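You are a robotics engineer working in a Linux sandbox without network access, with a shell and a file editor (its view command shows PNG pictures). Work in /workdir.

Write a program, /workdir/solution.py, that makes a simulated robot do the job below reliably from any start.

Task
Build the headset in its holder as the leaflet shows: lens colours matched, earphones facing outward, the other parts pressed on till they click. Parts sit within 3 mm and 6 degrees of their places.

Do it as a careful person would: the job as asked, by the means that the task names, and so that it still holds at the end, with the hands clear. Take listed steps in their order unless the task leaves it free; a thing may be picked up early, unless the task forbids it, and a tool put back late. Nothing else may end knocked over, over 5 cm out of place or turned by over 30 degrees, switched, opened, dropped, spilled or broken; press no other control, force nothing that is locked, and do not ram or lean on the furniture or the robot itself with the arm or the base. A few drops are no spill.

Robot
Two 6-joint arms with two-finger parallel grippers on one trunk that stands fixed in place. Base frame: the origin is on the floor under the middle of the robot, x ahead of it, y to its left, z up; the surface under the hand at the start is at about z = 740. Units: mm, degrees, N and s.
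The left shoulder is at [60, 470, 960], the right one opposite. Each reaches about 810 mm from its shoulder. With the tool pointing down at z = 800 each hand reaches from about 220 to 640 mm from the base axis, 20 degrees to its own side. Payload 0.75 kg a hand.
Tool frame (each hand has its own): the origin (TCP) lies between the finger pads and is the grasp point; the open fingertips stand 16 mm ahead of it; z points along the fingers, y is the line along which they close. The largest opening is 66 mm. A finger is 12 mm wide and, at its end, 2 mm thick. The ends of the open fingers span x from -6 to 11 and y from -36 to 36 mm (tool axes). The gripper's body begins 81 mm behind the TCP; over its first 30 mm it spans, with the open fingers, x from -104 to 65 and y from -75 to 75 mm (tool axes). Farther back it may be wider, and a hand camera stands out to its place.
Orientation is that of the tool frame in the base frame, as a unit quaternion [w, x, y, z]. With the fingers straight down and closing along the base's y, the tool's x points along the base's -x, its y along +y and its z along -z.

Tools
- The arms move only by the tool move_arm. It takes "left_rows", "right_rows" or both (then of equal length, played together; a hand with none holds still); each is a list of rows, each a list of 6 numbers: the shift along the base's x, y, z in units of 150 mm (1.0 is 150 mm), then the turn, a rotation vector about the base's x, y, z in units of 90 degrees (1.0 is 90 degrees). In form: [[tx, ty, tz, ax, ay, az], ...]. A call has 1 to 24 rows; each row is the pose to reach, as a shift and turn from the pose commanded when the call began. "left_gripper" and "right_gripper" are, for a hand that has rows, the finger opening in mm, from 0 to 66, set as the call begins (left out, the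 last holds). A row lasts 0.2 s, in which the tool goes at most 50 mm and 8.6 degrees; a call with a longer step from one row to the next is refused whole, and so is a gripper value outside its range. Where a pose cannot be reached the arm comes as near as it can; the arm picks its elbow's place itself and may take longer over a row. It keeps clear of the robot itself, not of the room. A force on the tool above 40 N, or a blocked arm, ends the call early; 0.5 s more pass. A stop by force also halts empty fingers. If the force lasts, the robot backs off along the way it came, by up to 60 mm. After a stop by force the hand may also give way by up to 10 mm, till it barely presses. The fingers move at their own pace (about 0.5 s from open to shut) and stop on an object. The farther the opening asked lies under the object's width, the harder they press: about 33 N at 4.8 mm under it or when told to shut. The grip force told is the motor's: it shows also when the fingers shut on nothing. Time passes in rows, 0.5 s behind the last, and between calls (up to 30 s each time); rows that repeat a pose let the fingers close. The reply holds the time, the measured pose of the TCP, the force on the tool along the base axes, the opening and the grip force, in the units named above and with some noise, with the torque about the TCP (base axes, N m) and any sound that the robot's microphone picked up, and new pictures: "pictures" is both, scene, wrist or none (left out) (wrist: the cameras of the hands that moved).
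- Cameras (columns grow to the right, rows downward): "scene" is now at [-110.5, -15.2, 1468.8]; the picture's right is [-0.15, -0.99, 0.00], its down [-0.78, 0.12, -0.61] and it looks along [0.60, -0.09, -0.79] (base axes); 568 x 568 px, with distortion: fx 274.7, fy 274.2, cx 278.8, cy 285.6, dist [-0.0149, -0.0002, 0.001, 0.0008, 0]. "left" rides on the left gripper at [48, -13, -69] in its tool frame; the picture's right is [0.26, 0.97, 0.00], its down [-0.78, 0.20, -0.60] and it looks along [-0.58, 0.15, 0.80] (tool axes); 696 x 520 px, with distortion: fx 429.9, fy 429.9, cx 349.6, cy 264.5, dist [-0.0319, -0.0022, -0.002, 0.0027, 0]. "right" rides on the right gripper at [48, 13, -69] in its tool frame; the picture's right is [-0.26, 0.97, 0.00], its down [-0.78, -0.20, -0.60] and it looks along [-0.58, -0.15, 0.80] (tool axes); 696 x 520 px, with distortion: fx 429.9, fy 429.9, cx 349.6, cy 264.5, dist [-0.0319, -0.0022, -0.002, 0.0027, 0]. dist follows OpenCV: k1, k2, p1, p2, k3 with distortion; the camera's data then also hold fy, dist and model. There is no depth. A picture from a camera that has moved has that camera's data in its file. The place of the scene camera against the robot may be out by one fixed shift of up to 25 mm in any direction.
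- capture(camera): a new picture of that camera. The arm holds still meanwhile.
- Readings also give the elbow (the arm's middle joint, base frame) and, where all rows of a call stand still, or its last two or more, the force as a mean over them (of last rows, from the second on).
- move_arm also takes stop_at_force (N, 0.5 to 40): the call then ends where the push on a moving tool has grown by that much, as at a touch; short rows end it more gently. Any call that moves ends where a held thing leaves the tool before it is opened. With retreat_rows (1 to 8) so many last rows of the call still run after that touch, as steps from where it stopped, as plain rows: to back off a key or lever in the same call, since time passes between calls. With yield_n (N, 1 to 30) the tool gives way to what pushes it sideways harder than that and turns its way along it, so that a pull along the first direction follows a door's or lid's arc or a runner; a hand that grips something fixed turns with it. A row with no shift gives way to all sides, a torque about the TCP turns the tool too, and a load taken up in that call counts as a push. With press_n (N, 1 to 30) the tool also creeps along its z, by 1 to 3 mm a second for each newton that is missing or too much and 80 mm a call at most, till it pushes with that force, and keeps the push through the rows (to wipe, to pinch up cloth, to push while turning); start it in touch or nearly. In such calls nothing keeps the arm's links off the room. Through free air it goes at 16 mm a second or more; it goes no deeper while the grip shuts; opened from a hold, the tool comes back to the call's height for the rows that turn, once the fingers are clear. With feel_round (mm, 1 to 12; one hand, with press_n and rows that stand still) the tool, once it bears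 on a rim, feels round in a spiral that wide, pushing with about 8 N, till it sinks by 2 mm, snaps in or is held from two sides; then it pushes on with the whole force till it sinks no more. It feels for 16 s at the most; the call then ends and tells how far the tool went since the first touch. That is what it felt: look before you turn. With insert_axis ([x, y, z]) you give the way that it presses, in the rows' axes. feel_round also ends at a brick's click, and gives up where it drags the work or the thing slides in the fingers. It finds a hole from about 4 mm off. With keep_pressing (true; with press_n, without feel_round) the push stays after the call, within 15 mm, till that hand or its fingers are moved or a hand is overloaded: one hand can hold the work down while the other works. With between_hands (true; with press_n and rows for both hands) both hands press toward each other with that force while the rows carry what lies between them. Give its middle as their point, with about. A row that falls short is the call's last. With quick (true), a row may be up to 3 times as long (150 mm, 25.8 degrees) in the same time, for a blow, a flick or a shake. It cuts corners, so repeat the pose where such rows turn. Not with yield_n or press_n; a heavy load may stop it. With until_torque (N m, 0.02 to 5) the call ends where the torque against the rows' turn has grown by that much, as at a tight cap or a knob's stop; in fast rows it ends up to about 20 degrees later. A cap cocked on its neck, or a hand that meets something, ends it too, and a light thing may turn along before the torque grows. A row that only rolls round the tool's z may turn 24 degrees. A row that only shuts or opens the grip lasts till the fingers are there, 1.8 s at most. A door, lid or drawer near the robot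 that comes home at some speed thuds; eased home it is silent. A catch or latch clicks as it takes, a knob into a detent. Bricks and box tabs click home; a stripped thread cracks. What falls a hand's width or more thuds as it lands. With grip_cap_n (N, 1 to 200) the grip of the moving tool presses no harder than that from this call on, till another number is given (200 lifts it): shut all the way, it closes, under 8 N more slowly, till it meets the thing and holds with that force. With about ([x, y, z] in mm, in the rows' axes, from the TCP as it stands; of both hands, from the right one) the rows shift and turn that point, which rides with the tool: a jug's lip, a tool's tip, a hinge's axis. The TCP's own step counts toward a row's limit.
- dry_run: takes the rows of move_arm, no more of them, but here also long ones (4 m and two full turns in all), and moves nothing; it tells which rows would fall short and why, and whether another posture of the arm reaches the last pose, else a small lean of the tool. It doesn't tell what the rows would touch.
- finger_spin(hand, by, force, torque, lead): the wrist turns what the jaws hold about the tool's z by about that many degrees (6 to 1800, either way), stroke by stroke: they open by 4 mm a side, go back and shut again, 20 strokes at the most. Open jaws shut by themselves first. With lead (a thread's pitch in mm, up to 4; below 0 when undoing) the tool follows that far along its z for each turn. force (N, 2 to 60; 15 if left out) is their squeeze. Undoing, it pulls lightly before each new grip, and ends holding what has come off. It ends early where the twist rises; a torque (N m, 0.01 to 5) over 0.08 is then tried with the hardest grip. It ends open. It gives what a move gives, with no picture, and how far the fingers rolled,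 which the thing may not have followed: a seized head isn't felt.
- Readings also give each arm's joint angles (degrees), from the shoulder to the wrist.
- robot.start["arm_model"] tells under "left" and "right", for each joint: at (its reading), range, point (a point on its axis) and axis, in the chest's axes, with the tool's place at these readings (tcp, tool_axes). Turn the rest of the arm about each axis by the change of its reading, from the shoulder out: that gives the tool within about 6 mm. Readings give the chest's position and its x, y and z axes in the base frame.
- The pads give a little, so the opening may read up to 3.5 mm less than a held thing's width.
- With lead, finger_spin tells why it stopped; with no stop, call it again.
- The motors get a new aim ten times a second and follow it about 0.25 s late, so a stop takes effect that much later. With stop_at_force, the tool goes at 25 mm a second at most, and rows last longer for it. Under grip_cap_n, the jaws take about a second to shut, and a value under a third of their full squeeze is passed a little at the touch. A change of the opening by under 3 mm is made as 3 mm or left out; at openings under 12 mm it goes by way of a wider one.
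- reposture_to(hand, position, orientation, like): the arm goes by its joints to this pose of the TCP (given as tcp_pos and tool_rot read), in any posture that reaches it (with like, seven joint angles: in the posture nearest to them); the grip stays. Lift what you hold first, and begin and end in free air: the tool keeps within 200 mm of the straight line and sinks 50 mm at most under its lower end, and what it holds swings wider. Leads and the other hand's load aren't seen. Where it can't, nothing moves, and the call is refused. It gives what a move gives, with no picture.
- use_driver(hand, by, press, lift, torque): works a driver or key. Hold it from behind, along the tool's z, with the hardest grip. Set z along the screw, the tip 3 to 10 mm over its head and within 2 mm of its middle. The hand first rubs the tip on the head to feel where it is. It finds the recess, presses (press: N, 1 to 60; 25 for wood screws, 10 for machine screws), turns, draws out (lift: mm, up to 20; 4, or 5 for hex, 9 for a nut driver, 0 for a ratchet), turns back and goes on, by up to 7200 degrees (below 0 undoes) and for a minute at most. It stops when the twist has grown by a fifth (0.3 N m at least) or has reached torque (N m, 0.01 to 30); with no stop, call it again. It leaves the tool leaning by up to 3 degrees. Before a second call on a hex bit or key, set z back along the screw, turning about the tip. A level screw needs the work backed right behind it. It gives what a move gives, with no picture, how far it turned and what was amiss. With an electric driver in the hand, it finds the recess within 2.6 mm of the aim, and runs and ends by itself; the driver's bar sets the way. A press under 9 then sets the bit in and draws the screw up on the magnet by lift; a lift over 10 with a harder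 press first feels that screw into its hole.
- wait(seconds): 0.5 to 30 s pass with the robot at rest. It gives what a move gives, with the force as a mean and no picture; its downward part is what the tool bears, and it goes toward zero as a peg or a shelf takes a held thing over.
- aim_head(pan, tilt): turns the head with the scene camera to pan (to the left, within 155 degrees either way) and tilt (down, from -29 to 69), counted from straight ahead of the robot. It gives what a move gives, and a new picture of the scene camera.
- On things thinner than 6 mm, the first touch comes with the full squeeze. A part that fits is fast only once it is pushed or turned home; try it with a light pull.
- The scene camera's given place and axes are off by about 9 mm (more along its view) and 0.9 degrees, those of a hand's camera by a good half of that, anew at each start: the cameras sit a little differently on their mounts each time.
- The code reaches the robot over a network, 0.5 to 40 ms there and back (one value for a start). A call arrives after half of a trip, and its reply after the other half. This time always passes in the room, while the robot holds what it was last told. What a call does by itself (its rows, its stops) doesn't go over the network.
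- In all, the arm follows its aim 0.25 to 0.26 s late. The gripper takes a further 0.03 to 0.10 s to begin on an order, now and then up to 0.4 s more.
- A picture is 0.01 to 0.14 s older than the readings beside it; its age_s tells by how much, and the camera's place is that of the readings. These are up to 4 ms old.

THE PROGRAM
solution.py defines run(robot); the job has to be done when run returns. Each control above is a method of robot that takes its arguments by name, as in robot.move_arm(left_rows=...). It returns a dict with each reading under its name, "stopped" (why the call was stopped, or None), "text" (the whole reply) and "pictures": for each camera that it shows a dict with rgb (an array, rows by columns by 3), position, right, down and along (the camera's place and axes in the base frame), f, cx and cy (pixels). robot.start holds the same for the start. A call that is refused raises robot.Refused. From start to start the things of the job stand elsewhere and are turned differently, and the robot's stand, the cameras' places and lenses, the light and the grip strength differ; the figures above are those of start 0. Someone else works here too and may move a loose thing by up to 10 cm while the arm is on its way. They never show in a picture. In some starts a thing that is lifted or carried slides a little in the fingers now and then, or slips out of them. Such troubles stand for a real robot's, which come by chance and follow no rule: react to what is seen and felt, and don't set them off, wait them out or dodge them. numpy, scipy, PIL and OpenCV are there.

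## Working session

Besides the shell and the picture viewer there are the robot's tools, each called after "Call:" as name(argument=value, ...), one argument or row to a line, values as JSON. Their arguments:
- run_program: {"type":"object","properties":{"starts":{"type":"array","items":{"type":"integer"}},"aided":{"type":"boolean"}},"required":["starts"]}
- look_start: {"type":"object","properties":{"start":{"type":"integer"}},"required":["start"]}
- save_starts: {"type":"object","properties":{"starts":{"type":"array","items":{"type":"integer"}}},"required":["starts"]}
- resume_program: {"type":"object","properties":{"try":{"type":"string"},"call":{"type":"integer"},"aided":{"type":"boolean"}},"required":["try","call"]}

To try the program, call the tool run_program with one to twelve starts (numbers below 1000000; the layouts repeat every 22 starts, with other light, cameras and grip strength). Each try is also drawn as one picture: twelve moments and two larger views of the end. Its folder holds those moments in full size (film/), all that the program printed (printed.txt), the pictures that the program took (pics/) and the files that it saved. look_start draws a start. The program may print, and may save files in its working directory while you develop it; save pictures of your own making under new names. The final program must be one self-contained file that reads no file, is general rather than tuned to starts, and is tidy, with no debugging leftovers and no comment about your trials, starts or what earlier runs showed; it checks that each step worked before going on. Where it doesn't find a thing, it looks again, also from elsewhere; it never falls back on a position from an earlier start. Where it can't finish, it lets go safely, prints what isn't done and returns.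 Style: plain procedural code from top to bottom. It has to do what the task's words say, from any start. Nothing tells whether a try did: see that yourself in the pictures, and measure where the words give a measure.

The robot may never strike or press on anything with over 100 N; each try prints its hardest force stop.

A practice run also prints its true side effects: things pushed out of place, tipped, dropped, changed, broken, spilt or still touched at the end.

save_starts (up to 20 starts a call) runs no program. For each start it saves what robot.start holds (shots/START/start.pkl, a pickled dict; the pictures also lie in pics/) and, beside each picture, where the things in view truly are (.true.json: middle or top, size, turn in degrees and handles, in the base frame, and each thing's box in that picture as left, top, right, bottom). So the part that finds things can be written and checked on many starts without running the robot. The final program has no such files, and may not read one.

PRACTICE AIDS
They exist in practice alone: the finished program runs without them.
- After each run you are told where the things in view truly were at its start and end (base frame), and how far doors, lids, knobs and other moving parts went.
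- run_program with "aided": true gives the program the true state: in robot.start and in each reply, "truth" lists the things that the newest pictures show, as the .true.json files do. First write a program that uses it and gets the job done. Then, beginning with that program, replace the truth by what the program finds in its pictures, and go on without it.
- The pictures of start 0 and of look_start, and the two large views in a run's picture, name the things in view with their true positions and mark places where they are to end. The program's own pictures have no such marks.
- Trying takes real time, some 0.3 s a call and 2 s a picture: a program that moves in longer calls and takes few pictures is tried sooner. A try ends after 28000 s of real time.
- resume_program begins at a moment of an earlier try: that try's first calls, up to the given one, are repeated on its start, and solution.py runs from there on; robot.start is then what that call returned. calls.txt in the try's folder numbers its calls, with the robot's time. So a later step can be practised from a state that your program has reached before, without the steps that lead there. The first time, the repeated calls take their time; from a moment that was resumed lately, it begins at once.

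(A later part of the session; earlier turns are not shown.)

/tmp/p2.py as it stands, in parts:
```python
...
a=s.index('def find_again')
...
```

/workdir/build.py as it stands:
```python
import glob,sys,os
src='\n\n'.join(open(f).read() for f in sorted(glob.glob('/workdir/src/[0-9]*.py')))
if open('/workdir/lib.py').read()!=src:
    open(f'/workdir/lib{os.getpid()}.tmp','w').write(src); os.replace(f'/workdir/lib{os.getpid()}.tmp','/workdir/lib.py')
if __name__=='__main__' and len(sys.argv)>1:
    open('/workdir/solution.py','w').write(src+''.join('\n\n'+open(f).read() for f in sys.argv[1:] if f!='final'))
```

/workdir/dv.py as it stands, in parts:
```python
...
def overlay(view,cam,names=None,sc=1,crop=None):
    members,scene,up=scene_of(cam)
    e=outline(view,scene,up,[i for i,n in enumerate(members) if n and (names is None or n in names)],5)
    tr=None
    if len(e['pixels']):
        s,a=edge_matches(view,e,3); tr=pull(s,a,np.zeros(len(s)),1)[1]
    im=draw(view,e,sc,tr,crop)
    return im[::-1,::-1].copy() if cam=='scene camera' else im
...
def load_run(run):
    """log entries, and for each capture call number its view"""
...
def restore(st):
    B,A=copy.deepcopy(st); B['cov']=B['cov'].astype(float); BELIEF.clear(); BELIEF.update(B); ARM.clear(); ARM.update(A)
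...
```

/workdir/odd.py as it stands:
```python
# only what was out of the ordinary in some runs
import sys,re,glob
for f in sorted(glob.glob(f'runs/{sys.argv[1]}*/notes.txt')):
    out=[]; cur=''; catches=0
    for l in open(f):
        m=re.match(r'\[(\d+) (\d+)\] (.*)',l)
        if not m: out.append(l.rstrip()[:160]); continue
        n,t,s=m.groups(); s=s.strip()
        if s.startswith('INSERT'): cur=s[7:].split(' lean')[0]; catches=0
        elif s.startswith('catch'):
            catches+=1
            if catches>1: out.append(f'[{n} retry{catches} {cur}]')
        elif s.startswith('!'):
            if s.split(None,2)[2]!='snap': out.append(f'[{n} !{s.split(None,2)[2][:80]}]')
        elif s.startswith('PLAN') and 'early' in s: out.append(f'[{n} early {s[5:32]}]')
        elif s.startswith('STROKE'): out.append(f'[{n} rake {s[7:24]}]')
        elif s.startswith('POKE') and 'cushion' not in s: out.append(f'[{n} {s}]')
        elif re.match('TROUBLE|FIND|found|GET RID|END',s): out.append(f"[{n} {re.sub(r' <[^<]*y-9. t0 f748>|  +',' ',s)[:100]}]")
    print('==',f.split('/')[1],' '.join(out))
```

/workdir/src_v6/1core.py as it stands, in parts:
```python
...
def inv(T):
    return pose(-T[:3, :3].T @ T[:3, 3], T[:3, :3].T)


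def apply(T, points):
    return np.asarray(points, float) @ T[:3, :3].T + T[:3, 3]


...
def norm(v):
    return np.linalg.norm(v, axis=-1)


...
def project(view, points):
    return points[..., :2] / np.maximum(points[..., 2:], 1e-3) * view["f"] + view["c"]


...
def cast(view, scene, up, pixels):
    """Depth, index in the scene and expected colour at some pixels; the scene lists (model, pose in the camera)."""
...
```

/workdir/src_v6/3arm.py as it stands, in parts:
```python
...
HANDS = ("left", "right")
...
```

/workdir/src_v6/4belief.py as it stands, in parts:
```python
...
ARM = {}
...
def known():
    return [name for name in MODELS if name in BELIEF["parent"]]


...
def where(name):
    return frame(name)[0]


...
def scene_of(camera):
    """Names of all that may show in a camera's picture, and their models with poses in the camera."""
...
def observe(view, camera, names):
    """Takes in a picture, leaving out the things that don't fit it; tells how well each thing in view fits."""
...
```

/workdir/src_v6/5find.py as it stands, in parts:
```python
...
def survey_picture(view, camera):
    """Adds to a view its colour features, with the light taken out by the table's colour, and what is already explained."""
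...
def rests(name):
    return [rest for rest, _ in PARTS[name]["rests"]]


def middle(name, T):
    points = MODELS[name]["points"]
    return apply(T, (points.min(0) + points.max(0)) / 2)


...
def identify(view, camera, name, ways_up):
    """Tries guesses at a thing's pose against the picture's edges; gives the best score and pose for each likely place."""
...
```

Call:
run_program(
  starts=[122,123,124,125,126,127,128,129,130,131,136,140],
)

```text
start 122: the program ran to its end; ended at 814 s after 525 calls; force stops 0; side effects: none; picture: runs/025_start122/film.png
truly, at the start (base frame, mm): earphone middle [404.0, -26.0, 758.0], turned -2.0 degrees; earphone middle [513.0, -208.0, 758.0], turned -96.0 degrees; nose guard middle [381.0, 69.0, 747.0], turned 97.0 degrees; blue lens barrel middle [633.0, 270.0, 753.0], turned 58.0 degrees; orange lens barrel middle [400.0, 290.0, 753.0], turned -148.0 degrees; blue lens ring middle [360.0, 147.0, 745.0], turned -83.0 degrees; orange lens ring middle [429.0, 150.0, 745.0], turned -95.0 degrees; face cushion middle [517.0, 243.0, 759.0], turned 90.0 degrees; strap arm middle [467.0, -143.0, 808.0], turned 0.0 degrees; strap arm middle [527.0, -143.0, 808.0], turned 0.0 degrees; head band middle [639.0, -309.0, 761.0], turned -98.0 degrees; strap dial middle [674.0, 140.0, 747.0], turned 112.0 degrees; headset body middle [547.0, 35.0, 777.0], turned -90.0 degrees
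truly, at the end (base frame, mm): earphone middle [546.0, 129.0, 856.0], turned 90.0 degrees; earphone middle [546.0, -56.0, 856.0], turned -90.0 degrees; nose guard middle [512.0, 36.0, 800.0], turned -91.0 degrees; blue lens barrel middle [549.0, 68.0, 801.0], turned -2.0 degrees; orange lens barrel middle [549.0, 4.0, 801.0], turned 62.0 degrees; blue lens ring middle [549.0, 68.0, 814.0], turned -24.0 degrees; orange lens ring middle [549.0, 4.0, 814.0], turned 177.0 degrees; face cushion middle [546.0, 36.0, 807.0], turned -90.0 degrees; strap arm middle [546.0, 123.0, 852.0], turned -90.0 degrees; strap arm middle [546.0, -51.0, 852.0], turned -90.0 degrees; head band middle [546.0, 36.0, 943.0], turned 90.0 degrees; strap dial middle [546.0, 36.0, 985.0], turned 81.0 degrees; short divider middle [607.0, -530.0, 766.0], turned -90.0 degrees; short divider middle [647.0, -530.0, 766.0], turned -90.0 degrees

start 123: the program ran to its end; ended at 840 s after 520 calls; force stops 0; side effects: none; picture: runs/025_start123/film.png
truly, at the start (base frame, mm): earphone middle [321.0, -53.0, 758.0], turned 103.0 degrees; earphone middle [575.0, -210.0, 758.0], turned -119.0 degrees; nose guard middle [330.0, -159.0, 747.0], turned 105.0 degrees; blue lens barrel middle [437.0, 99.0, 753.0], turned 157.0 degrees; orange lens barrel middle [435.0, 210.0, 753.0], turned 14.0 degrees; blue lens ring middle [395.0, -150.0, 745.0], turned 97.0 degrees; orange lens ring middle [331.0, 51.0, 745.0], turned -74.0 degrees; face cushion middle [586.0, 179.0, 759.0], turned -87.0 degrees; strap arm middle [417.0, -243.0, 808.0], turned 0.0 degrees; strap arm middle [477.0, -243.0, 808.0], turned 0.0 degrees; head band middle [597.0, -348.0, 761.0], turned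 -124.0 degrees; strap dial middle [294.0, -235.0, 747.0], turned -25.0 degrees; headset body middle [497.0, -65.0, 777.0], turned -90.0 degrees
truly, at the end (base frame, mm): earphone middle [496.0, 27.0, 856.0], turned 90.0 degrees; earphone middle [496.0, -158.0, 856.0], turned -90.0 degrees; nose guard middle [462.0, -66.0, 800.0], turned 88.0 degrees; blue lens barrel middle [499.0, -34.0, 801.0], turned -128.0 degrees; orange lens barrel middle [499.0, -98.0, 801.0], turned 74.0 degrees; blue lens ring middle [499.0, -34.0, 814.0], turned 158.0 degrees; orange lens ring middle [499.0, -98.0, 814.0], turned -149.0 degrees; face cushion middle [496.0, -66.0, 807.0], turned -90.0 degrees; strap arm middle [496.0, 21.0, 852.0], turned 90.0 degrees; strap arm middle [496.0, -153.0, 852.0], turned -90.0 degrees; head band middle [496.0, -66.0, 943.0], turned 90.0 degrees; strap dial middle [496.0, -66.0, 985.0], turned 96.0 degrees; short divider middle [557.0, -630.0, 766.0], turned -90.0 degrees; short divider middle [597.0, -630.0, 766.0], turned -90.0 degrees

start 124: the program ran to its end; ended at 750 s after 478 calls; force stops 0; side effects: none; picture: runs/025_start124/film.png
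truly, at the start (base frame, mm): earphone middle [451.0, -122.0, 758.0], turned 26.0 degrees; earphone middle [672.0, -155.0, 758.0], turned -164.0 degrees; nose guard middle [536.0, 151.0, 747.0], turned 6.0 degrees; blue lens barrel middle [352.0, 137.0, 753.0], turned -22.0 degrees; orange lens barrel middle [644.0, 142.0, 753.0], turned 146.0 degrees; blue lens ring middle [437.0, -34.0, 745.0], turned 6.0 degrees; orange lens ring middle [365.0, 30.0, 745.0], turned -166.0 degrees; face cushion middle [411.0, 276.0, 759.0], turned 155.0 degrees; strap arm middle [467.0, -193.0, 808.0], turned 0.0 degrees; strap arm middle [527.0, -193.0, 808.0], turned 0.0 degrees; head band middle [505.0, -393.0, 761.0], turned -165.0 degrees; strap dial middle [569.0, 206.0, 747.0], turned 75.0 degrees; headset body middle [547.0, -15.0, 777.0], turned -90.0 degrees
truly, at the end (base frame, mm): earphone middle [546.0, 77.0, 856.0], turned 91.0 degrees; earphone middle [546.0, -108.0, 856.0], turned -90.0 degrees; nose guard middle [512.0, -16.0, 800.0], turned 90.0 degrees; blue lens barrel middle [549.0, 17.0, 802.0], turned -159.0 degrees; orange lens barrel middle [549.0, -48.0, 801.0], turned 146.0 degrees; blue lens ring middle [549.0, 17.0, 814.0], turned -23.0 degrees; orange lens ring middle [549.0, -48.0, 814.0], turned 135.0 degrees; face cushion middle [546.0, -16.0, 807.0], turned -90.0 degrees; strap arm middle [546.0, 71.0, 852.0], turned 91.0 degrees; strap arm middle [546.0, -103.0, 852.0], turned -90.0 degrees; head band middle [546.0, -16.0, 943.0], turned 90.0 degrees; strap dial middle [546.0, -16.0, 985.0], turned 91.0 degrees; short divider middle [607.0, -580.0, 766.0], turned -90.0 degrees; short divider middle [647.0, -580.0, 766.0], turned -90.0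 degrees

start 125: the program ran to its end; ended at 899 s after 537 calls; force stops 0; side effects: none; picture: runs/025_start125/film.png
truly, at the start (base frame, mm): earphone middle [373.0, -278.0, 758.0], turned 0.0 degrees; earphone middle [435.0, -28.0, 758.0], turned -175.0 degrees; nose guard middle [410.0, -192.0, 747.0], turned -66.0 degrees; blue lens barrel middle [364.0, 45.0, 753.0], turned -145.0 degrees; orange lens barrel middle [435.0, 218.0, 753.0], turned 72.0 degrees; blue lens ring middle [393.0, -116.0, 745.0], turned 29.0 degrees; orange lens ring middle [445.0, 51.0, 745.0], turned 130.0 degrees; face cushion middle [612.0, 212.0, 759.0], turned 123.0 degrees; strap arm middle [467.0, -193.0, 808.0], turned 0.0 degrees; strap arm middle [527.0, -193.0, 808.0], turned 0.0 degrees; head band middle [626.0, -270.0, 761.0], turned 78.0 degrees; strap dial middle [659.0, -86.0, 747.0], turned -75.0 degrees; headset body middle [547.0, -15.0, 777.0], turned -90.0 degrees
truly, at the end (base frame, mm): earphone middle [546.0, -108.0, 856.0], turned -90.0 degrees; earphone middle [546.0, 77.0, 856.0], turned 89.0 degrees; nose guard middle [512.0, -16.0, 800.0], turned -90.0 degrees; blue lens barrel middle [549.0, 16.0, 801.0], turned -99.0 degrees; orange lens barrel middle [549.0, -48.0, 801.0], turned 147.0 degrees; blue lens ring middle [549.0, 16.0, 814.0], turned 46.0 degrees; orange lens ring middle [549.0, -48.0, 814.0], turned 130.0 degrees; face cushion middle [546.0, -16.0, 807.0], turned -90.0 degrees; strap arm middle [546.0, 71.0, 852.0], turned -91.0 degrees; strap arm middle [546.0, -103.0, 852.0], turned -90.0 degrees; head band middle [546.0, -16.0, 943.0], turned 90.0 degrees; strap dial middle [546.0, -16.0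, 985.0], turned -54.0 degrees; short divider middle [607.0, -580.0, 766.0], turned -90.0 degrees; short divider middle [647.0, -580.0, 766.0], turned -90.0 degrees

start 126: the program ran to its end; ended at 431 s after 233 calls; force stops 10, the hardest at 45 N; side effects: hs ear0 is still touched; picture: runs/025_start126/film.png
truly, at the start (base frame, mm): earphone middle [579.0, -123.0, 758.0], turned -19.0 degrees; earphone middle [373.0, -76.0, 758.0], turned -158.0 degrees; nose guard middle [316.0, -255.0, 747.0], turned -28.0 degrees; blue lens barrel middle [614.0, 164.0, 753.0], turned 38.0 degrees; orange lens barrel middle [308.0, 280.0, 753.0], turned 3.0 degrees; blue lens ring middle [323.0, 179.0, 745.0], turned 24.0 degrees; orange lens ring middle [315.0, 21.0, 745.0], turned 11.0 degrees; face cushion middle [510.0, 269.0, 759.0], turned 176.0 degrees; strap arm middle [417.0, -143.0, 808.0], turned 0.0 degrees; strap arm middle [477.0, -143.0, 808.0], turned 0.0 degrees; head band middle [460.0, -306.0, 761.0], turned 29.0 degrees; strap dial middle [532.0, 181.0, 747.0], turned 88.0 degrees; headset body middle [497.0, 35.0, 777.0], turned -90.0 degrees; short divider middle [557.0, -530.0, 766.0], turned -90.0 degrees; short divider middle [597.0, -530.0, 766.0], turned -90.0 degrees; long divider middle [637.0, -530.0, 766.0], turned -90.0 degrees
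truly, at the end (base frame, mm): earphone middle [487.0, -314.0, 752.0], turned -170.0 degrees; earphone middle [373.0, -76.0, 758.0], turned -158.0 degrees; nose guard middle [564.0, -330.0, 747.0], turned -150.0 degrees; blue lens barrel middle [614.0, 164.0, 753.0], turned 38.0 degrees; orange lens barrel middle [308.0, 280.0, 753.0], turned 3.0 degrees; blue lens ring middle [323.0, 179.0, 745.0], turned 24.0 degrees; orange lens ring middle [315.0, 21.0, 745.0], turned 11.0 degrees; face cushion middle [510.0, 269.0, 759.0], turned 176.0 degrees; strap arm middle [417.0, -143.0, 808.0], turned 0.0 degrees; strap arm middle [470.0, -144.0, 808.0], turned 0.0 degrees; head band middle [482.0, -253.0, 761.0], turned 18.0 degrees; strap dial middle [532.0, 181.0, 747.0], turned 88.0 degrees; short divider middle [557.0, -530.0, 766.0], turned -90.0 degrees; long divider middle [637.0, -530.0, 766.0], turned -90.0 degrees; chest cover middle [752.0, -540.0, 776.0], turned -90.0 degrees; headset body middle [497.0, 35.0, 777.0], turned -90.0 degrees
Not done: nose guard, blue lens barrel, orange lens barrel, blue lens ring, orange lens ring, face cushion, left strap arm, right strap arm, left earphone, right earphone, head band, strap dial (the right arm stopped: stopped in row 8 (right hand): the force on the tool passed its limit at 40 N (the readings are from after the stop); the commanded pose is now the measured one).
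The hands aren't clear: the right arm stopped: stopped in row 3 (right hand): the force on the tool passed its limit at 42 N (the readings are from after the stop); the commanded pose is now the measured one.

start 127: the program ran to its end; ended at 689 s after 439 calls; force stops 0; side effects: none; picture: runs/025_start127/film.png
truly, at the start (base frame, mm): earphone middle [354.0, -325.0, 758.0], turned -119.0 degrees; earphone middle [329.0, -55.0, 758.0], turned -149.0 degrees; nose guard middle [418.0, 246.0, 747.0], turned -111.0 degrees; blue lens barrel middle [349.0, 197.0, 753.0], turned 7.0 degrees; orange lens barrel middle [399.0, 131.0, 753.0], turned 177.0 degrees; blue lens ring middle [332.0, -256.0, 745.0], turned -26.0 degrees; orange lens ring middle [388.0, -142.0, 745.0], turned 2.0 degrees; face cushion middle [585.0, 142.0, 759.0], turned 12.0 degrees; strap arm middle [417.0, -243.0, 808.0], turned 0.0 degrees; strap arm middle [477.0, -243.0, 808.0], turned 0.0 degrees; head band middle [715.0, -361.0, 761.0], turned 160.0 degrees; strap dial middle [303.0, 130.0, 747.0], turned 172.0 degrees; headset body middle [497.0, -65.0, 777.0], turned -90.0 degrees; short divider middle [557.0, -630.0, 766.0], turned -90.0 degrees
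truly, at the end (base frame, mm): earphone middle [496.0, 26.0, 856.0], turned 91.0 degrees; earphone middle [497.0, -159.0, 856.0], turned -89.0 degrees; nose guard middle [462.0, -66.0, 800.0], turned 88.0 degrees; blue lens barrel middle [499.0, -34.0, 801.0], turned 141.0 degrees; orange lens barrel middle [499.0, -98.0, 801.0], turned 102.0 degrees; blue lens ring middle [499.0, -34.0, 814.0], turned 62.0 degrees; orange lens ring middle [499.0, -98.0, 814.0], turned -178.0 degrees; face cushion middle [496.0, -66.0, 807.0], turned -90.0 degrees; strap arm middle [496.0, 21.0, 852.0], turned 91.0 degrees; strap arm middle [496.0, -153.0, 852.0], turned -89.0 degrees; head band middle [496.0, -66.0, 943.0], turned 90.0 degrees; strap dial middle [496.0, -66.0, 985.0], turned 142.0 degrees; short divider middle [557.0, -630.0, 766.0], turned -90.0 degrees; short divider middle [597.0, -630.0, 766.0], turned -90.0 degrees

start 128: the program ran to its end; ended at 1021 s after 586 calls; force stops 0; side effects: none; picture: runs/025_start128/film.png
truly, at the start (base frame, mm): earphone middle [348.0, -22.0, 758.0], turned 124.0 degrees; earphone middle [307.0, 147.0, 758.0], turned -99.0 degrees; nose guard middle [625.0, 72.0, 747.0], turned 126.0 degrees; blue lens barrel middle [333.0, 394.0, 753.0], turned -177.0 degrees; orange lens barrel middle [577.0, 283.0, 753.0], turned -22.0 degrees; blue lens ring middle [320.0, 305.0, 745.0], turned -135.0 degrees; orange lens ring middle [297.0, -128.0, 745.0], turned 77.0 degrees; face cushion middle [451.0, 293.0, 759.0], turned 119.0 degrees; strap arm middle [417.0, -93.0, 808.0], turned 0.0 degrees; strap arm middle [477.0, -93.0, 808.0], turned 0.0 degrees; head band middle [572.0, -237.0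, 761.0], turned 67.0 degrees; strap dial middle [432.0, -269.0, 747.0], turned -138.0 degrees; headset body middle [497.0, 85.0, 777.0], turned -90.0 degrees
truly, at the end (base frame, mm): earphone middle [496.0, 177.0, 856.0], turned 92.0 degrees; earphone middle [497.0, -8.0, 856.0], turned -90.0 degrees; nose guard middle [463.0, 84.0, 800.0], turned 91.0 degrees; blue lens barrel middle [499.0, 117.0, 801.0], turned 3.0 degrees; orange lens barrel middle [500.0, 53.0, 801.0], turned -67.0 degrees; blue lens ring middle [499.0, 117.0, 814.0], turned 91.0 degrees; orange lens ring middle [500.0, 53.0, 814.0], turned 107.0 degrees; face cushion middle [497.0, 85.0, 807.0], turned -90.0 degrees; strap arm middle [496.0, 172.0, 852.0], turned 92.0 degrees; strap arm middle [497.0, -2.0, 852.0], turned -90.0 degrees; head band middle [497.0, 85.0, 943.0], turned 90.0 degrees; strap dial middle [497.0, 85.0, 985.0], turned 177.0 degrees; short divider middle [557.0, -480.0, 766.0], turned -90.0 degrees; short divider middle [597.0, -480.0, 766.0], turned -90.0 degrees; long divider middle [637.0, -480.0, 766.0], turned -90.0 degrees

start 129: the program ran to its end; ended at 1016 s after 613 calls; force stops 1, the hardest at 40 N; side effects: none; picture: runs/025_start129/film.png
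truly, at the start (base frame, mm): earphone middle [359.0, -139.0, 758.0], turned -105.0 degrees; earphone middle [298.0, 126.0, 758.0], turned 131.0 degrees; nose guard middle [527.0, -219.0, 747.0], turned -6.0 degrees; blue lens barrel middle [455.0, 297.0, 753.0], turned 30.0 degrees; orange lens barrel middle [362.0, 219.0, 753.0], turned 101.0 degrees; blue lens ring middle [607.0, -2.0, 745.0], turned -111.0 degrees; orange lens ring middle [338.0, 32.0, 745.0], turned -135.0 degrees; face cushion middle [496.0, 175.0, 759.0], turned 3.0 degrees; strap arm middle [417.0, -193.0, 808.0], turned 0.0 degrees; strap arm middle [477.0, -193.0, 808.0], turned 0.0 degrees; head band middle [556.0, -333.0, 761.0], turned 176.0 degrees; strap dial middle [613.0, -113.0, 747.0], turned -103.0 degrees; headset body middle [497.0, -15.0, 777.0], turned -90.0 degrees; leaflet middle [756.0, 99.0, 873.0], turned -91.0 degrees
truly, at the end (base frame, mm): earphone middle [495.0, 76.0, 856.0], turned 91.0 degrees; earphone middle [496.0, -108.0, 856.0], turned -90.0 degrees; nose guard middle [462.0, -16.0, 800.0], turned -90.0 degrees; blue lens barrel middle [499.0, 16.0, 801.0], turned 149.0 degrees; orange lens barrel middle [499.0, -48.0, 801.0], turned 146.0 degrees; blue lens ring middle [499.0, 16.0, 814.0], turned -140.0 degrees; orange lens ring middle [499.0, -48.0, 814.0], turned -104.0 degrees; face cushion middle [496.0, -16.0, 807.0], turned -90.0 degrees; strap arm middle [496.0, 71.0, 852.0], turned 91.0 degrees; strap arm middle [496.0, -103.0, 852.0], turned -90.0 degrees; head band middle [496.0, -16.0, 943.0], turned 90.0 degrees; strap dial middle [496.0, -16.0, 985.0], turned -162.0 degrees; short divider middle [557.0, -580.0, 766.0], turned -90.0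 degrees; short divider middle [597.0, -580.0, 766.0], turned -90.0 degrees; long divider middle [637.0, -580.0, 766.0], turned -90.0 degrees

start 130: the program ran to its end; ended at 1032 s after 609 calls; force stops 0; side effects: none; picture: runs/025_start130/film.png
truly, at the start (base frame, mm): earphone middle [410.0, 125.0, 758.0], turned -117.0 degrees; earphone middle [473.0, 124.0, 758.0], turned 22.0 degrees; nose guard middle [358.0, -32.0, 747.0], turned -165.0 degrees; blue lens barrel middle [308.0, 281.0, 753.0], turned 120.0 degrees; orange lens barrel middle [641.0, 135.0, 753.0], turned 105.0 degrees; blue lens ring middle [345.0, 209.0, 745.0], turned 179.0 degrees; orange lens ring middle [333.0, 50.0, 745.0], turned 103.0 degrees; face cushion middle [495.0, 257.0, 759.0], turned 100.0 degrees; strap arm middle [467.0, -193.0, 808.0], turned 0.0 degrees; strap arm middle [527.0, -193.0, 808.0], turned 0.0 degrees; head band middle [682.0, -281.0, 761.0], turned -73.0 degrees; strap dial middle [452.0, -324.0, 747.0], turned 161.0 degrees; headset body middle [547.0, -15.0, 777.0], turned -90.0 degrees
truly, at the end (base frame, mm): earphone middle [546.0, 77.0, 856.0], turned 89.0 degrees; earphone middle [546.0, -108.0, 856.0], turned -91.0 degrees; nose guard middle [512.0, -16.0, 800.0], turned 90.0 degrees; blue lens barrel middle [549.0, 16.0, 801.0], turned -61.0 degrees; orange lens barrel middle [549.0, -48.0, 801.0], turned 108.0 degrees; blue lens ring middle [549.0, 16.0, 814.0], turned -120.0 degrees; orange lens ring middle [549.0, -48.0, 814.0], turned 120.0 degrees; face cushion middle [546.0, -16.0, 807.0], turned -90.0 degrees; strap arm middle [546.0, 71.0, 852.0], turned -91.0 degrees; strap arm middle [546.0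, -103.0, 852.0], turned -91.0 degrees; head band middle [546.0, -16.0, 943.0], turned 90.0 degrees; strap dial middle [546.0, -16.0, 985.0], turned 132.0 degrees; short divider middle [607.0, -580.0, 766.0], turned -90.0 degrees; short divider middle [647.0, -580.0, 766.0], turned -90.0 degrees

start 131: the program ran to its end; ended at 700 s after 437 calls; force stops 0; side effects: none; picture: runs/025_start131/film.png
truly, at the start (base frame, mm): earphone middle [311.0, 116.0, 758.0], turned -162.0 degrees; earphone middle [304.0, -70.0, 758.0], turned 139.0 degrees; nose guard middle [340.0, 261.0, 747.0], turned -175.0 degrees; blue lens barrel middle [331.0, 202.0, 753.0], turned -158.0 degrees; orange lens barrel middle [276.0, 26.0, 753.0], turned -130.0 degrees; blue lens ring middle [384.0, -113.0, 745.0], turned 118.0 degrees; orange lens ring middle [372.0, -26.0, 745.0], turned -23.0 degrees; face cushion middle [478.0, 170.0, 759.0], turned -154.0 degrees; strap arm middle [417.0, -243.0, 808.0], turned 0.0 degrees; strap arm middle [477.0, -243.0, 808.0], turned 0.0 degrees; head band middle [606.0, -254.0, 761.0], turned 90.0 degrees; strap dial middle [515.0, -405.0, 747.0], turned 135.0 degrees; headset body middle [497.0, -65.0, 777.0], turned -90.0 degrees
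truly, at the end (base frame, mm): earphone middle [496.0, 27.0, 856.0], turned 90.0 degrees; earphone middle [496.0, -158.0, 856.0], turned -90.0 degrees; nose guard middle [462.0, -65.0, 800.0], turned -91.0 degrees; blue lens barrel middle [499.0, -34.0, 801.0], turned -21.0 degrees; orange lens barrel middle [499.0, -98.0, 801.0], turned 129.0 degrees; blue lens ring middle [499.0, -34.0, 814.0], turned 73.0 degrees; orange lens ring middle [499.0, -98.0, 814.0], turned -33.0 degrees; face cushion middle [496.0, -66.0, 807.0], turned -90.0 degrees; strap arm middle [496.0, 21.0, 852.0], turned 90.0 degrees; strap arm middle [496.0, -153.0, 852.0], turned -90.0 degrees; head band middle [496.0, -66.0, 943.0], turned 90.0 degrees; strap dial middle [496.0, -66.0, 985.0], turned 119.0 degrees; short divider middle [557.0, -630.0, 766.0], turned -90.0 degrees; short divider middle [597.0, -630.0, 766.0], turned -90.0 degrees

start 136: the program ran to its end; ended at 800 s after 506 calls; force stops 0; side effects: none; picture: runs/025_start136/film.png
truly, at the start (base frame, mm): earphone middle [459.0, -203.0, 758.0], turned -137.0 degrees; earphone middle [479.0, 60.0, 758.0], turned 92.0 degrees; nose guard middle [575.0, -241.0, 747.0], turned 4.0 degrees; blue lens barrel middle [500.0, 329.0, 753.0], turned 164.0 degrees; orange lens barrel middle [406.0, 184.0, 753.0], turned 154.0 degrees; blue lens ring middle [396.0, -156.0, 745.0], turned 179.0 degrees; orange lens ring middle [398.0, 107.0, 745.0], turned -27.0 degrees; face cushion middle [624.0, 271.0, 759.0], turned -114.0 degrees; strap arm middle [517.0, -143.0, 808.0], turned 0.0 degrees; strap arm middle [577.0, -143.0, 808.0], turned 0.0 degrees; head band middle [740.0, -205.0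, 761.0], turned 124.0 degrees; strap dial middle [622.0, -100.0, 747.0], turned 129.0 degrees; short divider middle [657.0, -530.0, 766.0], turned -90.0 degrees
truly, at the end (base frame, mm): earphone middle [597.0, -57.0, 856.0], turned -89.0 degrees; earphone middle [596.0, 128.0, 856.0], turned 90.0 degrees; nose guard middle [563.0, 35.0, 800.0], turned 89.0 degrees; blue lens barrel middle [600.0, 67.0, 801.0], turned -166.0 degrees; orange lens barrel middle [600.0, 3.0, 801.0], turned -176.0 degrees; blue lens ring middle [599.0, 67.0, 814.0], turned -120.0 degrees; orange lens ring middle [600.0, 3.0, 814.0], turned -116.0 degrees; face cushion middle [597.0, 35.0, 807.0], turned -90.0 degrees; strap arm middle [596.0, 122.0, 852.0], turned -90.0 degrees; strap arm middle [597.0, -52.0, 852.0], turned -90.0 degrees; head band middle [597.0, 35.0, 943.0], turned 90.0 degrees; strap dial middle [597.0, 35.0, 985.0], turned 122.0 degrees; short divider middle [657.0, -530.0, 766.0], turned -90.0 degrees

start 140: the program ran to its end; ended at 852 s after 498 calls; force stops 2, the hardest at 43 N; side effects: none; picture: runs/025_start140/film.png
truly, at the start (base frame, mm): earphone middle [349.0, -229.0, 758.0], turned -9.0 degrees; earphone middle [409.0, -308.0, 758.0], turned 124.0 degrees; nose guard middle [387.0, -143.0, 749.0], turned 97.0 degrees; blue lens barrel middle [350.0, 351.0, 753.0], turned -160.0 degrees; orange lens barrel middle [358.0, 147.0, 753.0], turned -57.0 degrees; blue lens ring middle [371.0, 45.0, 745.0], turned -147.0 degrees; orange lens ring middle [284.0, -77.0, 745.0], turned 127.0 degrees; face cushion middle [493.0, 306.0, 759.0], turned 180.0 degrees; strap arm middle [417.0, -143.0, 808.0],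 turned 0.0 degrees; strap arm middle [477.0, -143.0, 808.0], turned 0.0 degrees; head band middle [639.0, -188.0, 761.0], turned -9.0 degrees; strap dial middle [548.0, 191.0, 747.0], turned -105.0 degrees; headset body middle [497.0, 35.0, 777.0], turned -90.0 degrees; leaflet middle [780.0, 113.0, 873.0], turned -101.0 degrees
truly, at the end (base frame, mm): earphone middle [349.0, -229.0, 758.0], turned -9.0 degrees; earphone middle [409.0, -308.0, 758.0], turned 124.0 degrees; nose guard middle [463.0, 34.0, 800.0], turned 89.0 degrees; blue lens barrel middle [500.0, 66.0, 801.0], turned -39.0 degrees; orange lens barrel middle [500.0, 2.0, 801.0], turned -115.0 degrees; blue lens ring middle [500.0, 66.0, 814.0], turned -117.0 degrees; orange lens ring middle [500.0, 2.0, 814.0], turned -172.0 degrees; face cushion middle [494.0, 35.0, 810.0], turned -91.0 degrees; strap arm middle [417.0, -143.0, 808.0], turned 0.0 degrees; strap arm middle [477.0, -143.0, 808.0], turned 0.0 degrees; head band middle [639.0, -188.0, 761.0], turned -9.0 degrees; strap dial middle [548.0, 191.0, 747.0], turned -105.0 degrees; short divider middle [557.0, -530.0, 766.0], turned -90.0 degrees
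Not done: face cushion, left strap arm, right strap arm, left earphone, right earphone, head band, strap dial (the face cushion doesn't click).
```

```bash
cd /workdir; python3 odd.py 025 | sed 's/stopped in row [0-9]* (\(left\|right\) hand): the force on the tool passed its limit//g; s/TROUBLE the \(left\|right\) arm stopped: /T/g' | cut -c1-1100
```

```text
== 025_start122 [45 early strap dial 10.99 left 1446 ] [525 END {'clicks': 10, 'pops': 0}]
== 025_start123 [47 FIND orange lens barrel unknown] [86 found [433. 207. 753.] tilt 0] [86 early right earphone 3.65 right 1] [520 END {'clicks': 10, 'pops': 0}]
== 025_start124 [47 early right earphone 6.25 right 1] [478 END {'clicks': 10, 'pops': 0}]
== 025_start125 [41 early strap dial inf left 0 body ] [41 rake strap dial (np.fl] [77 FIND strap dial [ 671. -147. 747.]] [81 found [ 671. -147. 747.] tilt 0] [255 TROUBLE the face cushion isn't where it was] [259 FIND face cushion [610. 216. 758.]] [263 found [611. 217. 758.] tilt 0] [284 TROUBLE the face cushion isn't where it was] [288 FIND face cushion [380. 60. 759.]] [297 found [374. 90. 759.] tilt 0] [537 END {'clicks': 10, 'pops': 0}]
== 025_start126 [41 early right earphone 4.52 right 1] [56 ! at 44 N (t] [56 T] [59 GET RID right earphone] [62 ! at 43 N (t] [62 T] [65 GET RID right earphone] [68 ! at 45 N (t] [68 T] [68 rake head band (inf,) ] [68 TROUBLE no hand can get at the head band] [71 GET RID right earphone] [74 ! at 44 N (t] [74 T] [77 GET RID right earphone] [80 ! at 43 N (t] [80 T] [91 TROUBLE the nose guard doesn't sit right in the fingers] [94 GET RID nose guard] [99 ! at 40 N (] [99 Tstopped in row 10 (right hand): the force on the tool passed its limi] [102 GET RID nose guard] [111 FIND nose guard [ 562. -331. 747.]] [205 TROUBLE the nose guard isn't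 to be seen] [208 GET RID right earphone] [212 ! at 41 N (t] [212 T] [215 GET RID right earphone] [218 ! at 40 N (t] [218 T] [221 GET RID right earphone] [226 ! at 40 N (t] [226 T] [229 GET RID right earphone] [233 ! at 42 N (t] [233 T] [233 END {'clicks': 0, 'pops': 0}]
== 025_start127 [439 END {'clicks': 10, 'pops': 0}]
== 025_start128 [41 rake nose guard (np.fl] [76 FIND nose guard [639. 100. 747.]] [80 found [636. 102. 747.] tilt 89] [80 rake nose guard (np.fl] [82 TROUBLE the left strap arm isn't where it was] [86 FIND nose guard [636. 102. 747.]] [90 found [636. 102. 747.] tilt 89] [90 rake nose guard (np.fl] [125 FIND nose guard [653. 148. 747.]] [129 found [651. 148. 747.] tilt 89] [129 rake nose guard (np.fl] [167 FIND nose guard [655. 172. 747.]] [171 found [653. 172. 747.] tilt 89] [381 FIND face cushion [498. 80. 807.]] [385 found [498. 81. 809.] tilt 1] [586 END {'clicks': 10, 'pops': 0}]
== 025_start129 [47 FIND nose guard unknown] [55 found [ 525. -217. 747.] tilt 89] [55 FIND head band [422. 382. 760.]] [87 found [ 554. -334. 760.] tilt 82] [87 rake blue lens ring (n] [124 FIND blue lens ring [646. -73. 745.]] [128 found [635. -79. 745.] tilt 0] [128 early strap dial 7.36 right 2120 ] [211 ! at 40 N (t] [211 T ] [213 GET RID blue lens barrel] [222 FIND blue lens barrel [379. -1. 753.]] [227 found [379. -1. 753.] tilt 0] [613 END {'clicks': 10, 'pops': 0}]
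== 025_start130 [47 FIND blue lens barrel unknown] [66 found [314. 284. 753.] tilt 0] [66 FIND left earphone unknown] [87 found [417. 128. 758.] tilt 0] [87 rake head band (np.flo] [125 FIND head band [ 601. -309. 760.]] [129 found [ 644. -291. 761.] tilt 82] [546 POKE head band] [591 retry2 strap dial right] [609 END {'clicks': 10, 'pops': 0}]
== 025_start131 [437 END {'clicks': 10, 'pops': 0}]
== 025_start136 [84 !pop] [494 POKE strap dial] [506 END {'clicks': 10, 'pops': 0}]
== 025_start140 [245 FIND face cushion [500. 42. 807.]] [249 found [495. 43. 808.] tilt 0] [273 ! at 42 N (th] [273 T a] [279 FIND face cushion [495. 43. 809.]] [284 found [494. 41. 810.] tilt 3] [312 ! at 43 N (th] [312 T a] [318 FIND face cushion [494. 41. 810.]] [325 found [495. 41. 810.] tilt 3] [358 TROUBLE the face cushion doesn't click] [364 FIND face cushion [495. 41. 810.]] [369 found [495. 41. 809.] tilt 3] [401 TROUBLE the face cushion doesn't click] [407 FIND face cushion [495. 40. 810.]] [412 found [496. 40. 809.] tilt 3] [446 TROUBLE the face cushion doesn't click] [452 FIND face cushion [496. 39. 810.]] [457 found [495. 40. 809.] tilt 3] [490 TROUBLE the face cushion doesn't click] [498 END {'clicks': 5, 'pops': 0}]
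```

```bash
cd /workdir && awk -F'[][ ]' '($2>=39)' runs/025_start126/notes.txt | grep -v "TROUBLE the right arm" | sed 's/stopped in row//; s/the force on the tool passed its limit//; s/(the readings.*//' | cut -c1-170 | head -75
```

```text
[40 76] obs right camera {'body': 0.79, 'holder': 0.82, 'left strap arm': 0.69, 'right strap ar': 0.82, 'left earphone': 0.78, 'orange lens ri': 0.8}
[41 82] missing []
[41 82] MARK surveyed
[41 82] PLAN right earphone 4.52 right 14 None [ 434. -330.  740.] early
[41 82] TAKE right earphone right 14 lean 14
[43 88] obs right camera {'holder': 0.67, 'right earphone': 0.62, 'body': 0.68}
[45 89] obs right camera {'holder': 0.48, 'right earphone': 0.62}
[53 96] obs right camera {'holder': 0.55, 'right earphone': 0.53, 'body': 0.63}
[53 96] obs right camera {'holder': 0.56, 'right earphone': 0.63, 'body': 0.67}
[53 96]  grip 0.53 22.6 [ 576. -123.  792.]  
[55 99] obs right camera {'right earphone': 0.47}
[55 99] obs right camera {'right earphone': 0.5}
[55 99]  grip 0.47 22.6 [ 445. -330.  805.]  
[56 101]   ! move_arm   4 (right hand):  at 44 N 
[59 104] GET RID right earphone
[61 106] obs right camera {'right earphone': 0.38}
[61 106] obs right camera {'right earphone': 0.56}
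[61 106]  grip 0.56 22.6 [ 444. -330.  806.]  
[62 108]   ! move_arm   4 (right hand):  at 43 N 
[65 112] GET RID right earphone
[67 114] obs right camera {'right earphone': 0.32}
[67 114] obs right camera {'right earphone': 0.52}
[67 114]  grip 0.52 22.6 [ 446. -328.  806.]  
[68 115]   ! move_arm   4 (right hand):  at 45 N 
[68 115] STROKE head band (inf,) ()
[68 115] TROUBLE no hand can get at the head band
[71 123] GET RID right earphone
[73 125] obs right camera {'right earphone': 0.54}
[73 125] obs right camera {'right earphone': 0.55}
[73 125]  grip 0.54 22.6 [ 444. -332.  804.]  
[74 127]   ! move_arm   4 (right hand):  at 44 N 
[77 130] GET RID right earphone
[79 132] obs right camera {'right earphone': 0.57}
[79 132]  grip 0.57 22.6 [ 439. -331.  804.]  
[80 134]   ! move_arm   4 (right hand):  at 43 N 
[80 134] MARK build nose guard
[80 134] PLAN nose guard 9.97 right 293 None [ 620. -210.  740.] 
[80 134] TAKE nose guard right 293 lean 37
[82 159] obs right camera {'nose guard': 0.68, 'right earphone': 0.06}
[84 161] obs right camera {'nose guard': 0.77, 'right earphone': 0.05}
[91 167] obs right camera {'right earphone': 0.04}
[91 167] obs right camera {'right earphone': 0.04}
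[91 167]  grip 0 21.1 [ 315. -252.  788.]  
[91 167] TROUBLE the nose guard doesn't sit right in the fingers
[94 170] GET RID nose guard
[96 174] obs right camera {'right earphone': 0.06}
[96 174] obs right camera {'right earphone': 0.06}
[96 174]  grip 0 21.1 [ 435. -331.  780.]  
[99 178]   ! move_arm   10 (right hand):  at 40 N 
[102 181] GET RID nose guard
[105 190] obs right camera {'right earphone': 0.05}
[105 190] obs right camera {'right earphone': 0.05}
[105 190]  grip 0 21.3 [ 560. -330.  779.]  
[110 196]  let go [ 560. -330.  747.]  
[111 196] obs right camera {'nose guard': 0.78, 'right earphone': 0.05}
[111 196] FIND nose guard [ 562. -331.  747.]  
[113 200] obs right camera {'holder': 0.78, 'right earphone': 0.05}
[115 202] obs right camera {'holder': 0.72, 'body': 0.67, 'right earphone': 0.06, 'right strap ar': 0.12}
[117 205] obs right camera {'right earphone': 0.06}
[119 208] obs right camera {'right earphone': 0.04}
[121 212] obs right camera {'holder': 0.73, 'body': 0.62, 'right earphone': 0.04}
[124 219] obs left camera {'body': 0.8, 'holder': 0.83, 'orange lens ri': 0.76, 'orange lens ba': 0.8, 'blue lens ring': 0.78, 'blue lens barr': 0.78, 'left earphone': 0.
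[126 222] obs left camera {'face cushion': 0.65, 'body': 0.79, 'orange lens ba': 0.76, 'holder': 0.82, 'blue lens barr': 0.78, 'blue lens ring': 0.83, 'strap dial': 0.82}
[128 225] obs left camera {'face cushion': 0.63, 'blue lens barr': 0.79, 'strap dial': 0.76}
[130 230] obs left camera {'body': 0.79, 'face cushion': 0.59, 'holder': 0.8, 'blue lens barr': 0.78}
[133 240] obs right camera {'body': 0.81, 'holder': 0.79, 'blue lens ring': 0.82, 'orange lens ri': 0.81, 'left strap arm': 0.72, 'right earphone': 0.05, 'right strap ar'
[135 245] obs right camera {'right earphone': 0.09}
[137 250] obs right camera {'right earphone': 0.05}
[139 254] obs right camera {'holder': 0.75, 'body': 0.65, 'right earphone': 0.07, 'right strap ar': 0.12}
[141 257] obs right camera {'right earphone': 0.06}
[143 260] obs right camera {'right earphone': 0.06}
[145 263] obs right camera {'holder': 0.78, 'right earphone': 0.06, 'right strap ar': 0.26}
[148 270] obs left camera {'body': 0.81, 'holder': 0.78, 'blue lens ring': 0.8, 'orange lens ri': 0.81, 'orange lens ba': 0.82, 'left earphone': 0.83, 'left strap arm': 0
[150 275] obs left camera {'face cushion': 0.6, 'orange lens ba': 0.77, 'holder': 0.84, 'blue lens ring': 0.82, 'blue lens barr': 0.74, 'orange lens ri': 0.79, 'body': 0.
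[152 280] obs left camera {'face cushion': 0.6, 'body': 0.73, 'blue lens barr': 0.79, 'holder': 0.79, 'blue lens ring': 0.83, 'orange lens ri': 0.8, 'head band': 0.1}
```

```bash
cd /workdir && cat > t_fb.py <<'E'
from dv import *
import sys
ims=[]
for run in sys.argv[2:]:
    L,view=load_run(run); obs=[e for e in L if e[0]=='observe' and e[2]!='scene camera' and e[3][0] not in HANDS]
    k=next(i for i,e in enumerate(obs) if sys.argv[1] in e[4][0]['parent'])
    restore(obs[k][4]); print(run,'first believed after',obs[k-1][1],middle(sys.argv[1],where(sys.argv[1])).round(),[(e[1],round(e[5][sys.argv[1]],2)) for e in obs[:25] if sys.argv[1] in e[5]])
    ARM.update(copy.deepcopy(obs[k-1][4][1]))
    ims.append(overlay(view(obs[k-1][1],obs[k-1][2]),obs[k-1][2]))
cv2.imwrite('v/a.png',np.hstack(ims))
E
OMP_NUM_THREADS=1 python3 t_fb.py "head band" 025_start126 025_start129
```

```text
025_start126 first believed after 12 [1051. -815.  760.] []
025_start129 first believed after 18 [421. 380. 760.] [(20, 0.09), (22, 0.08), (51, 0.07), (58, 0.14)]
```

View /workdir/v/a.png

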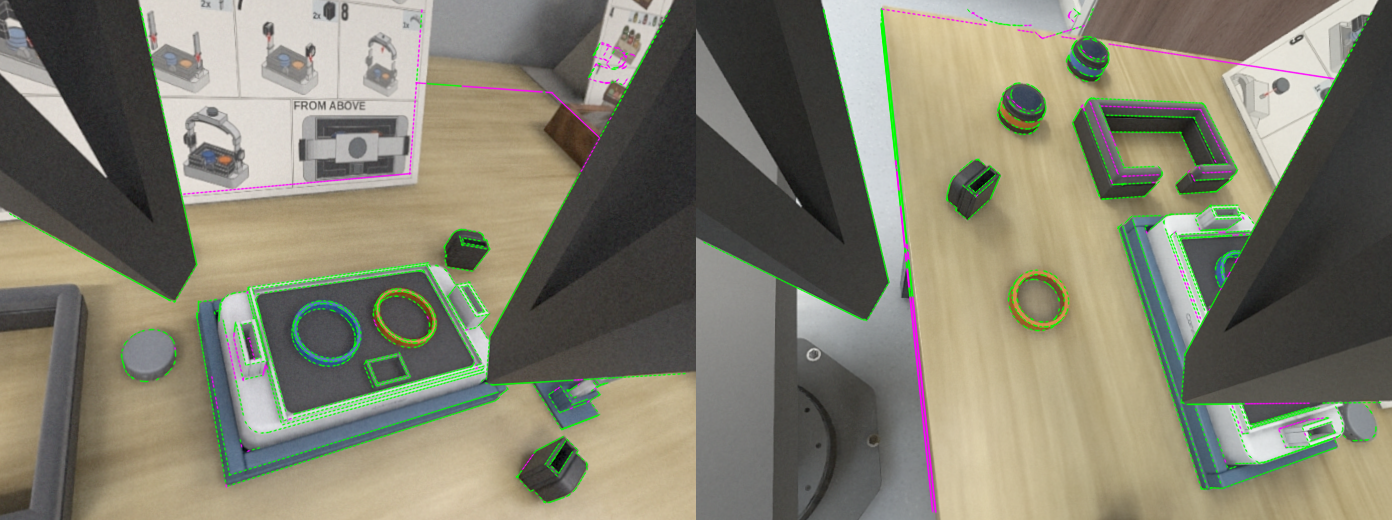

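```bash
cd /workdir && cat > t_miss2.py <<'E'
from dv import *
import sys
for a in sys.argv[1:]:
    run,name,p=a.split(':'); p=np.array(eval(p),float)
    L,view=load_run(run); end=next(int(l[1:].split()[0]) for l in open(f'runs/{run}/notes.txt') if 'FIND' in l)
    obs=[e for e in L if e[0]=='observe' and e[2]!='scene camera' and e[3][0] not in HANDS and e[1]<=end+40]
    out=[]
    for e in obs:
        restore(e[4]); v=view(e[1],e[2])
        if name in known(): break
        observe(v,e[2],e[3]); survey_picture(v,e[2])
        c=apply(inv(where(e[2])),p); px=project(v,c)
        if c[2]>0 and (px>0).all() and (px<v['size']).all():
            free=v['free'][int(px[1]),int(px[0])]; m,sc,up=scene_of(e[2]); own=cast(v,sc,up,px[None])[1][0]
            r=[round(s,2) for s,T in identify(v,e[2],name,rests(name)[:1]) if norm(middle(name,T)-p)<25] if free else m[own]
            out.append((e[1],e[2][0],int(c[2]),r))
    print(run,name,out)
E
OMP_NUM_THREADS=1 python3 t_miss2.py "025_start123:orange lens barrel:435,210,753" "025_start129:nose guard:527,-219,747" "025_start130:blue lens barrel:308,281,753" "025_start130:left earphone:410,125,758"; awk -F'[][ ]' '($2>=205 && $2<=290)' runs/025_start140/notes.txt | sed 's/stopped in row//; s/the force on the tool passed its limit//; s/(the readings.*//' | sed -E "s/obs (left|right) camera.*('face cushion': [0-9.]+).*/obs \1 \2/" | grep -v "obs .* camera" | cut -c1-130
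```

```text
025_start123 orange lens barrel [(20, 'l', 281, [0.0]), (22, 'l', 331, 'left'), (34, 'r', 422, 'right'), (51, 'r', 541, 'right'), (64, 'l', 298, [0.0]), (66, 'l', 278, [0.0]), (82, 'l', 327, [np.float64(0.77)])]
025_start129 nose guard [(12, 'l', 443, 'left'), (34, 'r', 275, 'right strap arm'), (38, 'r', 326, 'right'), (40, 'r', 412, 'right strap arm'), (46, 'r', 304, 'right'), (53, 'r', 292, [np.float64(0.8)])]
025_start130 blue lens barrel [(20, 'l', 340, [0.0]), (22, 'l', 348, 'left'), (51, 'r', 550, 'right'), (62, 'l', 351, [np.float64(0.51)])]
025_start130 left earphone [(18, 'l', 276, [np.float64(0.64)]), (22, 'l', 386, 'table'), (24, 'l', 278, 'left'), (36, 'r', 319, [0.0]), (51, 'r', 414, [np.float64(0.52)]), (62, 'l', 300, [np.float64(0.72)]), (72, 'r', 411, [np.float64(0.5)]), (83, 'l', 300, [np.float64(0.73)])]
[206 317]   bear l 6 [ 1. -1.  6.] [-1.7  1.7  5.2 -4.7 -4.5 -0. ]  
[207 319]   bear l 6 [1. 1. 3.] [ 0.6 -0.6  3.3 -4.3 -4.3 -0.1]  
[208 322]   bear l 8 [-6.  7.  4.] [-0.2  0.5  2.1 -0.1 -0.2 -0.3]  
[209 322]  grip 0.73 44.6 [-0.7  0.8  2.4 -0.8 -0.7 -0.1]  
[210 324]   bear l 7 [ 2. -3.  3.] [-0.7  0.6  2.3 -0.  -0.1 -0.1]  
[211 326]   bear l 12 [ 7. -8.  7.] [-1.   0.4  1.6 -0.  -0.1 -0.2]  
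[212 328]   bear l 18 [ 8. -8. 12.] [-1.   0.6  1.3  0.   0.1 -0.2]  
[213 330]   bear l 24 [ 1. -2. 16.] [-0.9  0.7  1.2  0.2  0.3 -0.1]  
[214 332]   bear l 29 [ 1. -3. 20.] [-0.8  1.   0.9  0.1  0.2 -0.2]  
[215 334]   ! move_arm snap 
[215 334]   bear l 34 [ 7. -8. 22.] [-0.9  0.7 -0.7  0.2  0.1 -0.2]  
[216 336]   bear l 6 [-3.  3.  7.] [-0.9  0.7 -0.4  0.3  0.2 -0.1]  
[217 336]  grip 0.69 44.6 [-0.1  0.1  0.2 -0.4 -0.5 -0.1]  
[219 340]  let go [-2.3  1.3 -5.3 -0.1  0.2  0.1]  
[220 340] MARK build face cushion
[220 340] PLAN face cushion 3.35 left 758 body [ 0.  0. 48.] 
[220 340] TAKE face cushion left 758 lean 14
[222 343] obs left 'face cushion': 0.6
[224 345] obs left 'face cushion': 0.55
[229 350] obs left 'face cushion': 0.69
[229 350]  grip 0.69 8.1 [492. 323. 792.]  
[229 350] INSERT face cushion left lean 15 [ 40.  42.  72.  15.  56. 125.]
[231 354] obs left 'face cushion': 0.27
[231 354] obs left 'face cushion': 0.46
[231 354]  grip 0.46 8.9 [-0.2 -3.2 33.5  2.4 -3.2 -1.7]  
[231 354]  catch [ 1. -1.]
[233 356] obs left 'face cushion': 0.35
[236 361]   bear l 6 [ 3. -1. 11.] [-2.8  1.   5.1  0.9  1.1 -0.3]  
[237 363]   bear l 6 [0. 2. 6.] [ 1.  -2.4  1.3  1.3  1.4 -0.1]  
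[238 366]   bear l 8 [ 6. -6.  4.] [ 0.2 -2.1  2.3 -0.  -0.2 -0.2]  
[239 366] obs left 'face cushion': 0.51
[239 366] obs left 'face cushion': 0.51
[239 366]  grip 0.51 11.3 [-0.3 -0.5  1.6  2.1 -0.6 -0.4]  
[240 369]   bear l 7 [-1.  0. 13.] [ 0.3 -1.3  2.4 -0.1 -0.4 -0.3]  
[241 371]   bear l 6 [ 2. -3. 12.] [ 0.3 -1.2  2.7 -0.2 -0.5 -0.2]  
[242 371] obs left 'face cushion': 0.53
[242 371] obs left 'face cushion': 0.54
[242 371]  grip 0.53 11.3 [-0.3 -0.3  1.2  2.2 -0.1 -0.6]  
[244 376]  let go [ -4.5   3.6 -10.3   3.1   0.8  -0.8]  
[245 376] obs left 'face cushion': 0.38
[245 376] FIND face cushion [500.  42. 807.]  
[247 377] obs left 'face cushion': 0.54
[249 381] obs left 'face cushion': 0.42
[249 381]  found [495.  43. 808.]   tilt 0
[249 381] POKE face cushion
[252 389] obs left 'face cushion': 0.47
[254 393]   bear l 5 [-3.  1.  9.] [495.  42. 809.]  
[256 398] obs right 'face cushion': 0.48
[259 403]   bear r 5 [-4. -4. 12.] [495.  43. 809.]  
[260 405]   bear l 10 [-1.  1. 13.] [495.  43. 809.]  
[261 407]   bear r 10 [-1. -1. 15.] [495.  43. 809.]  
[262 409]   bear l 15 [-2.  1. 16.] [495.  43. 809.]  
[263 411]   bear r 15 [-3. -2. 16.] [495.  43. 809.]  
[264 413]   bear l 20 [ 1. -0. 22.] [495.  43. 809.]  
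[265 415]   bear r 20 [-0. -1. 22.] [495.  43. 809.]  
[266 416]   bear l 25 [-1.  1. 25.] [495.  43. 809.]  
[267 418]   bear r 25 [ 2.  3. 25.] [495.  43. 809.]  
[268 420]   bear l 30 [ 0. -1. 28.] [495.  43. 809.]  
[269 422]   bear r 30 [-1.  1. 30.] [495.  43. 809.]  
[270 424]   bear l 34 [-3.  0. 31.] [495.  43. 809.]  
[271 426]   bear r 34 [-1.  1. 29.] [495.  43. 809.]  
[272 428]   bear r 38 [ 7.  5. 37.] [495.  43. 809.]  
[273 430]   ! move_arm   6 (left hand):  at 42 N 
[273 430] TROUBLE the left arm stopped:  6 (left hand):  at 42 N 
[279 437] FIND face cushion [495.  43. 809.]  
[282 444] obs left 'face cushion': 0.57
[284 448] obs left 'face cushion': 0.6
[284 448]  found [494.  41. 810.]   tilt 3
[284 448] MARK build face cushion
[284 448] POKE face cushion
[288 457] obs left 'face cushion': 0.47
```

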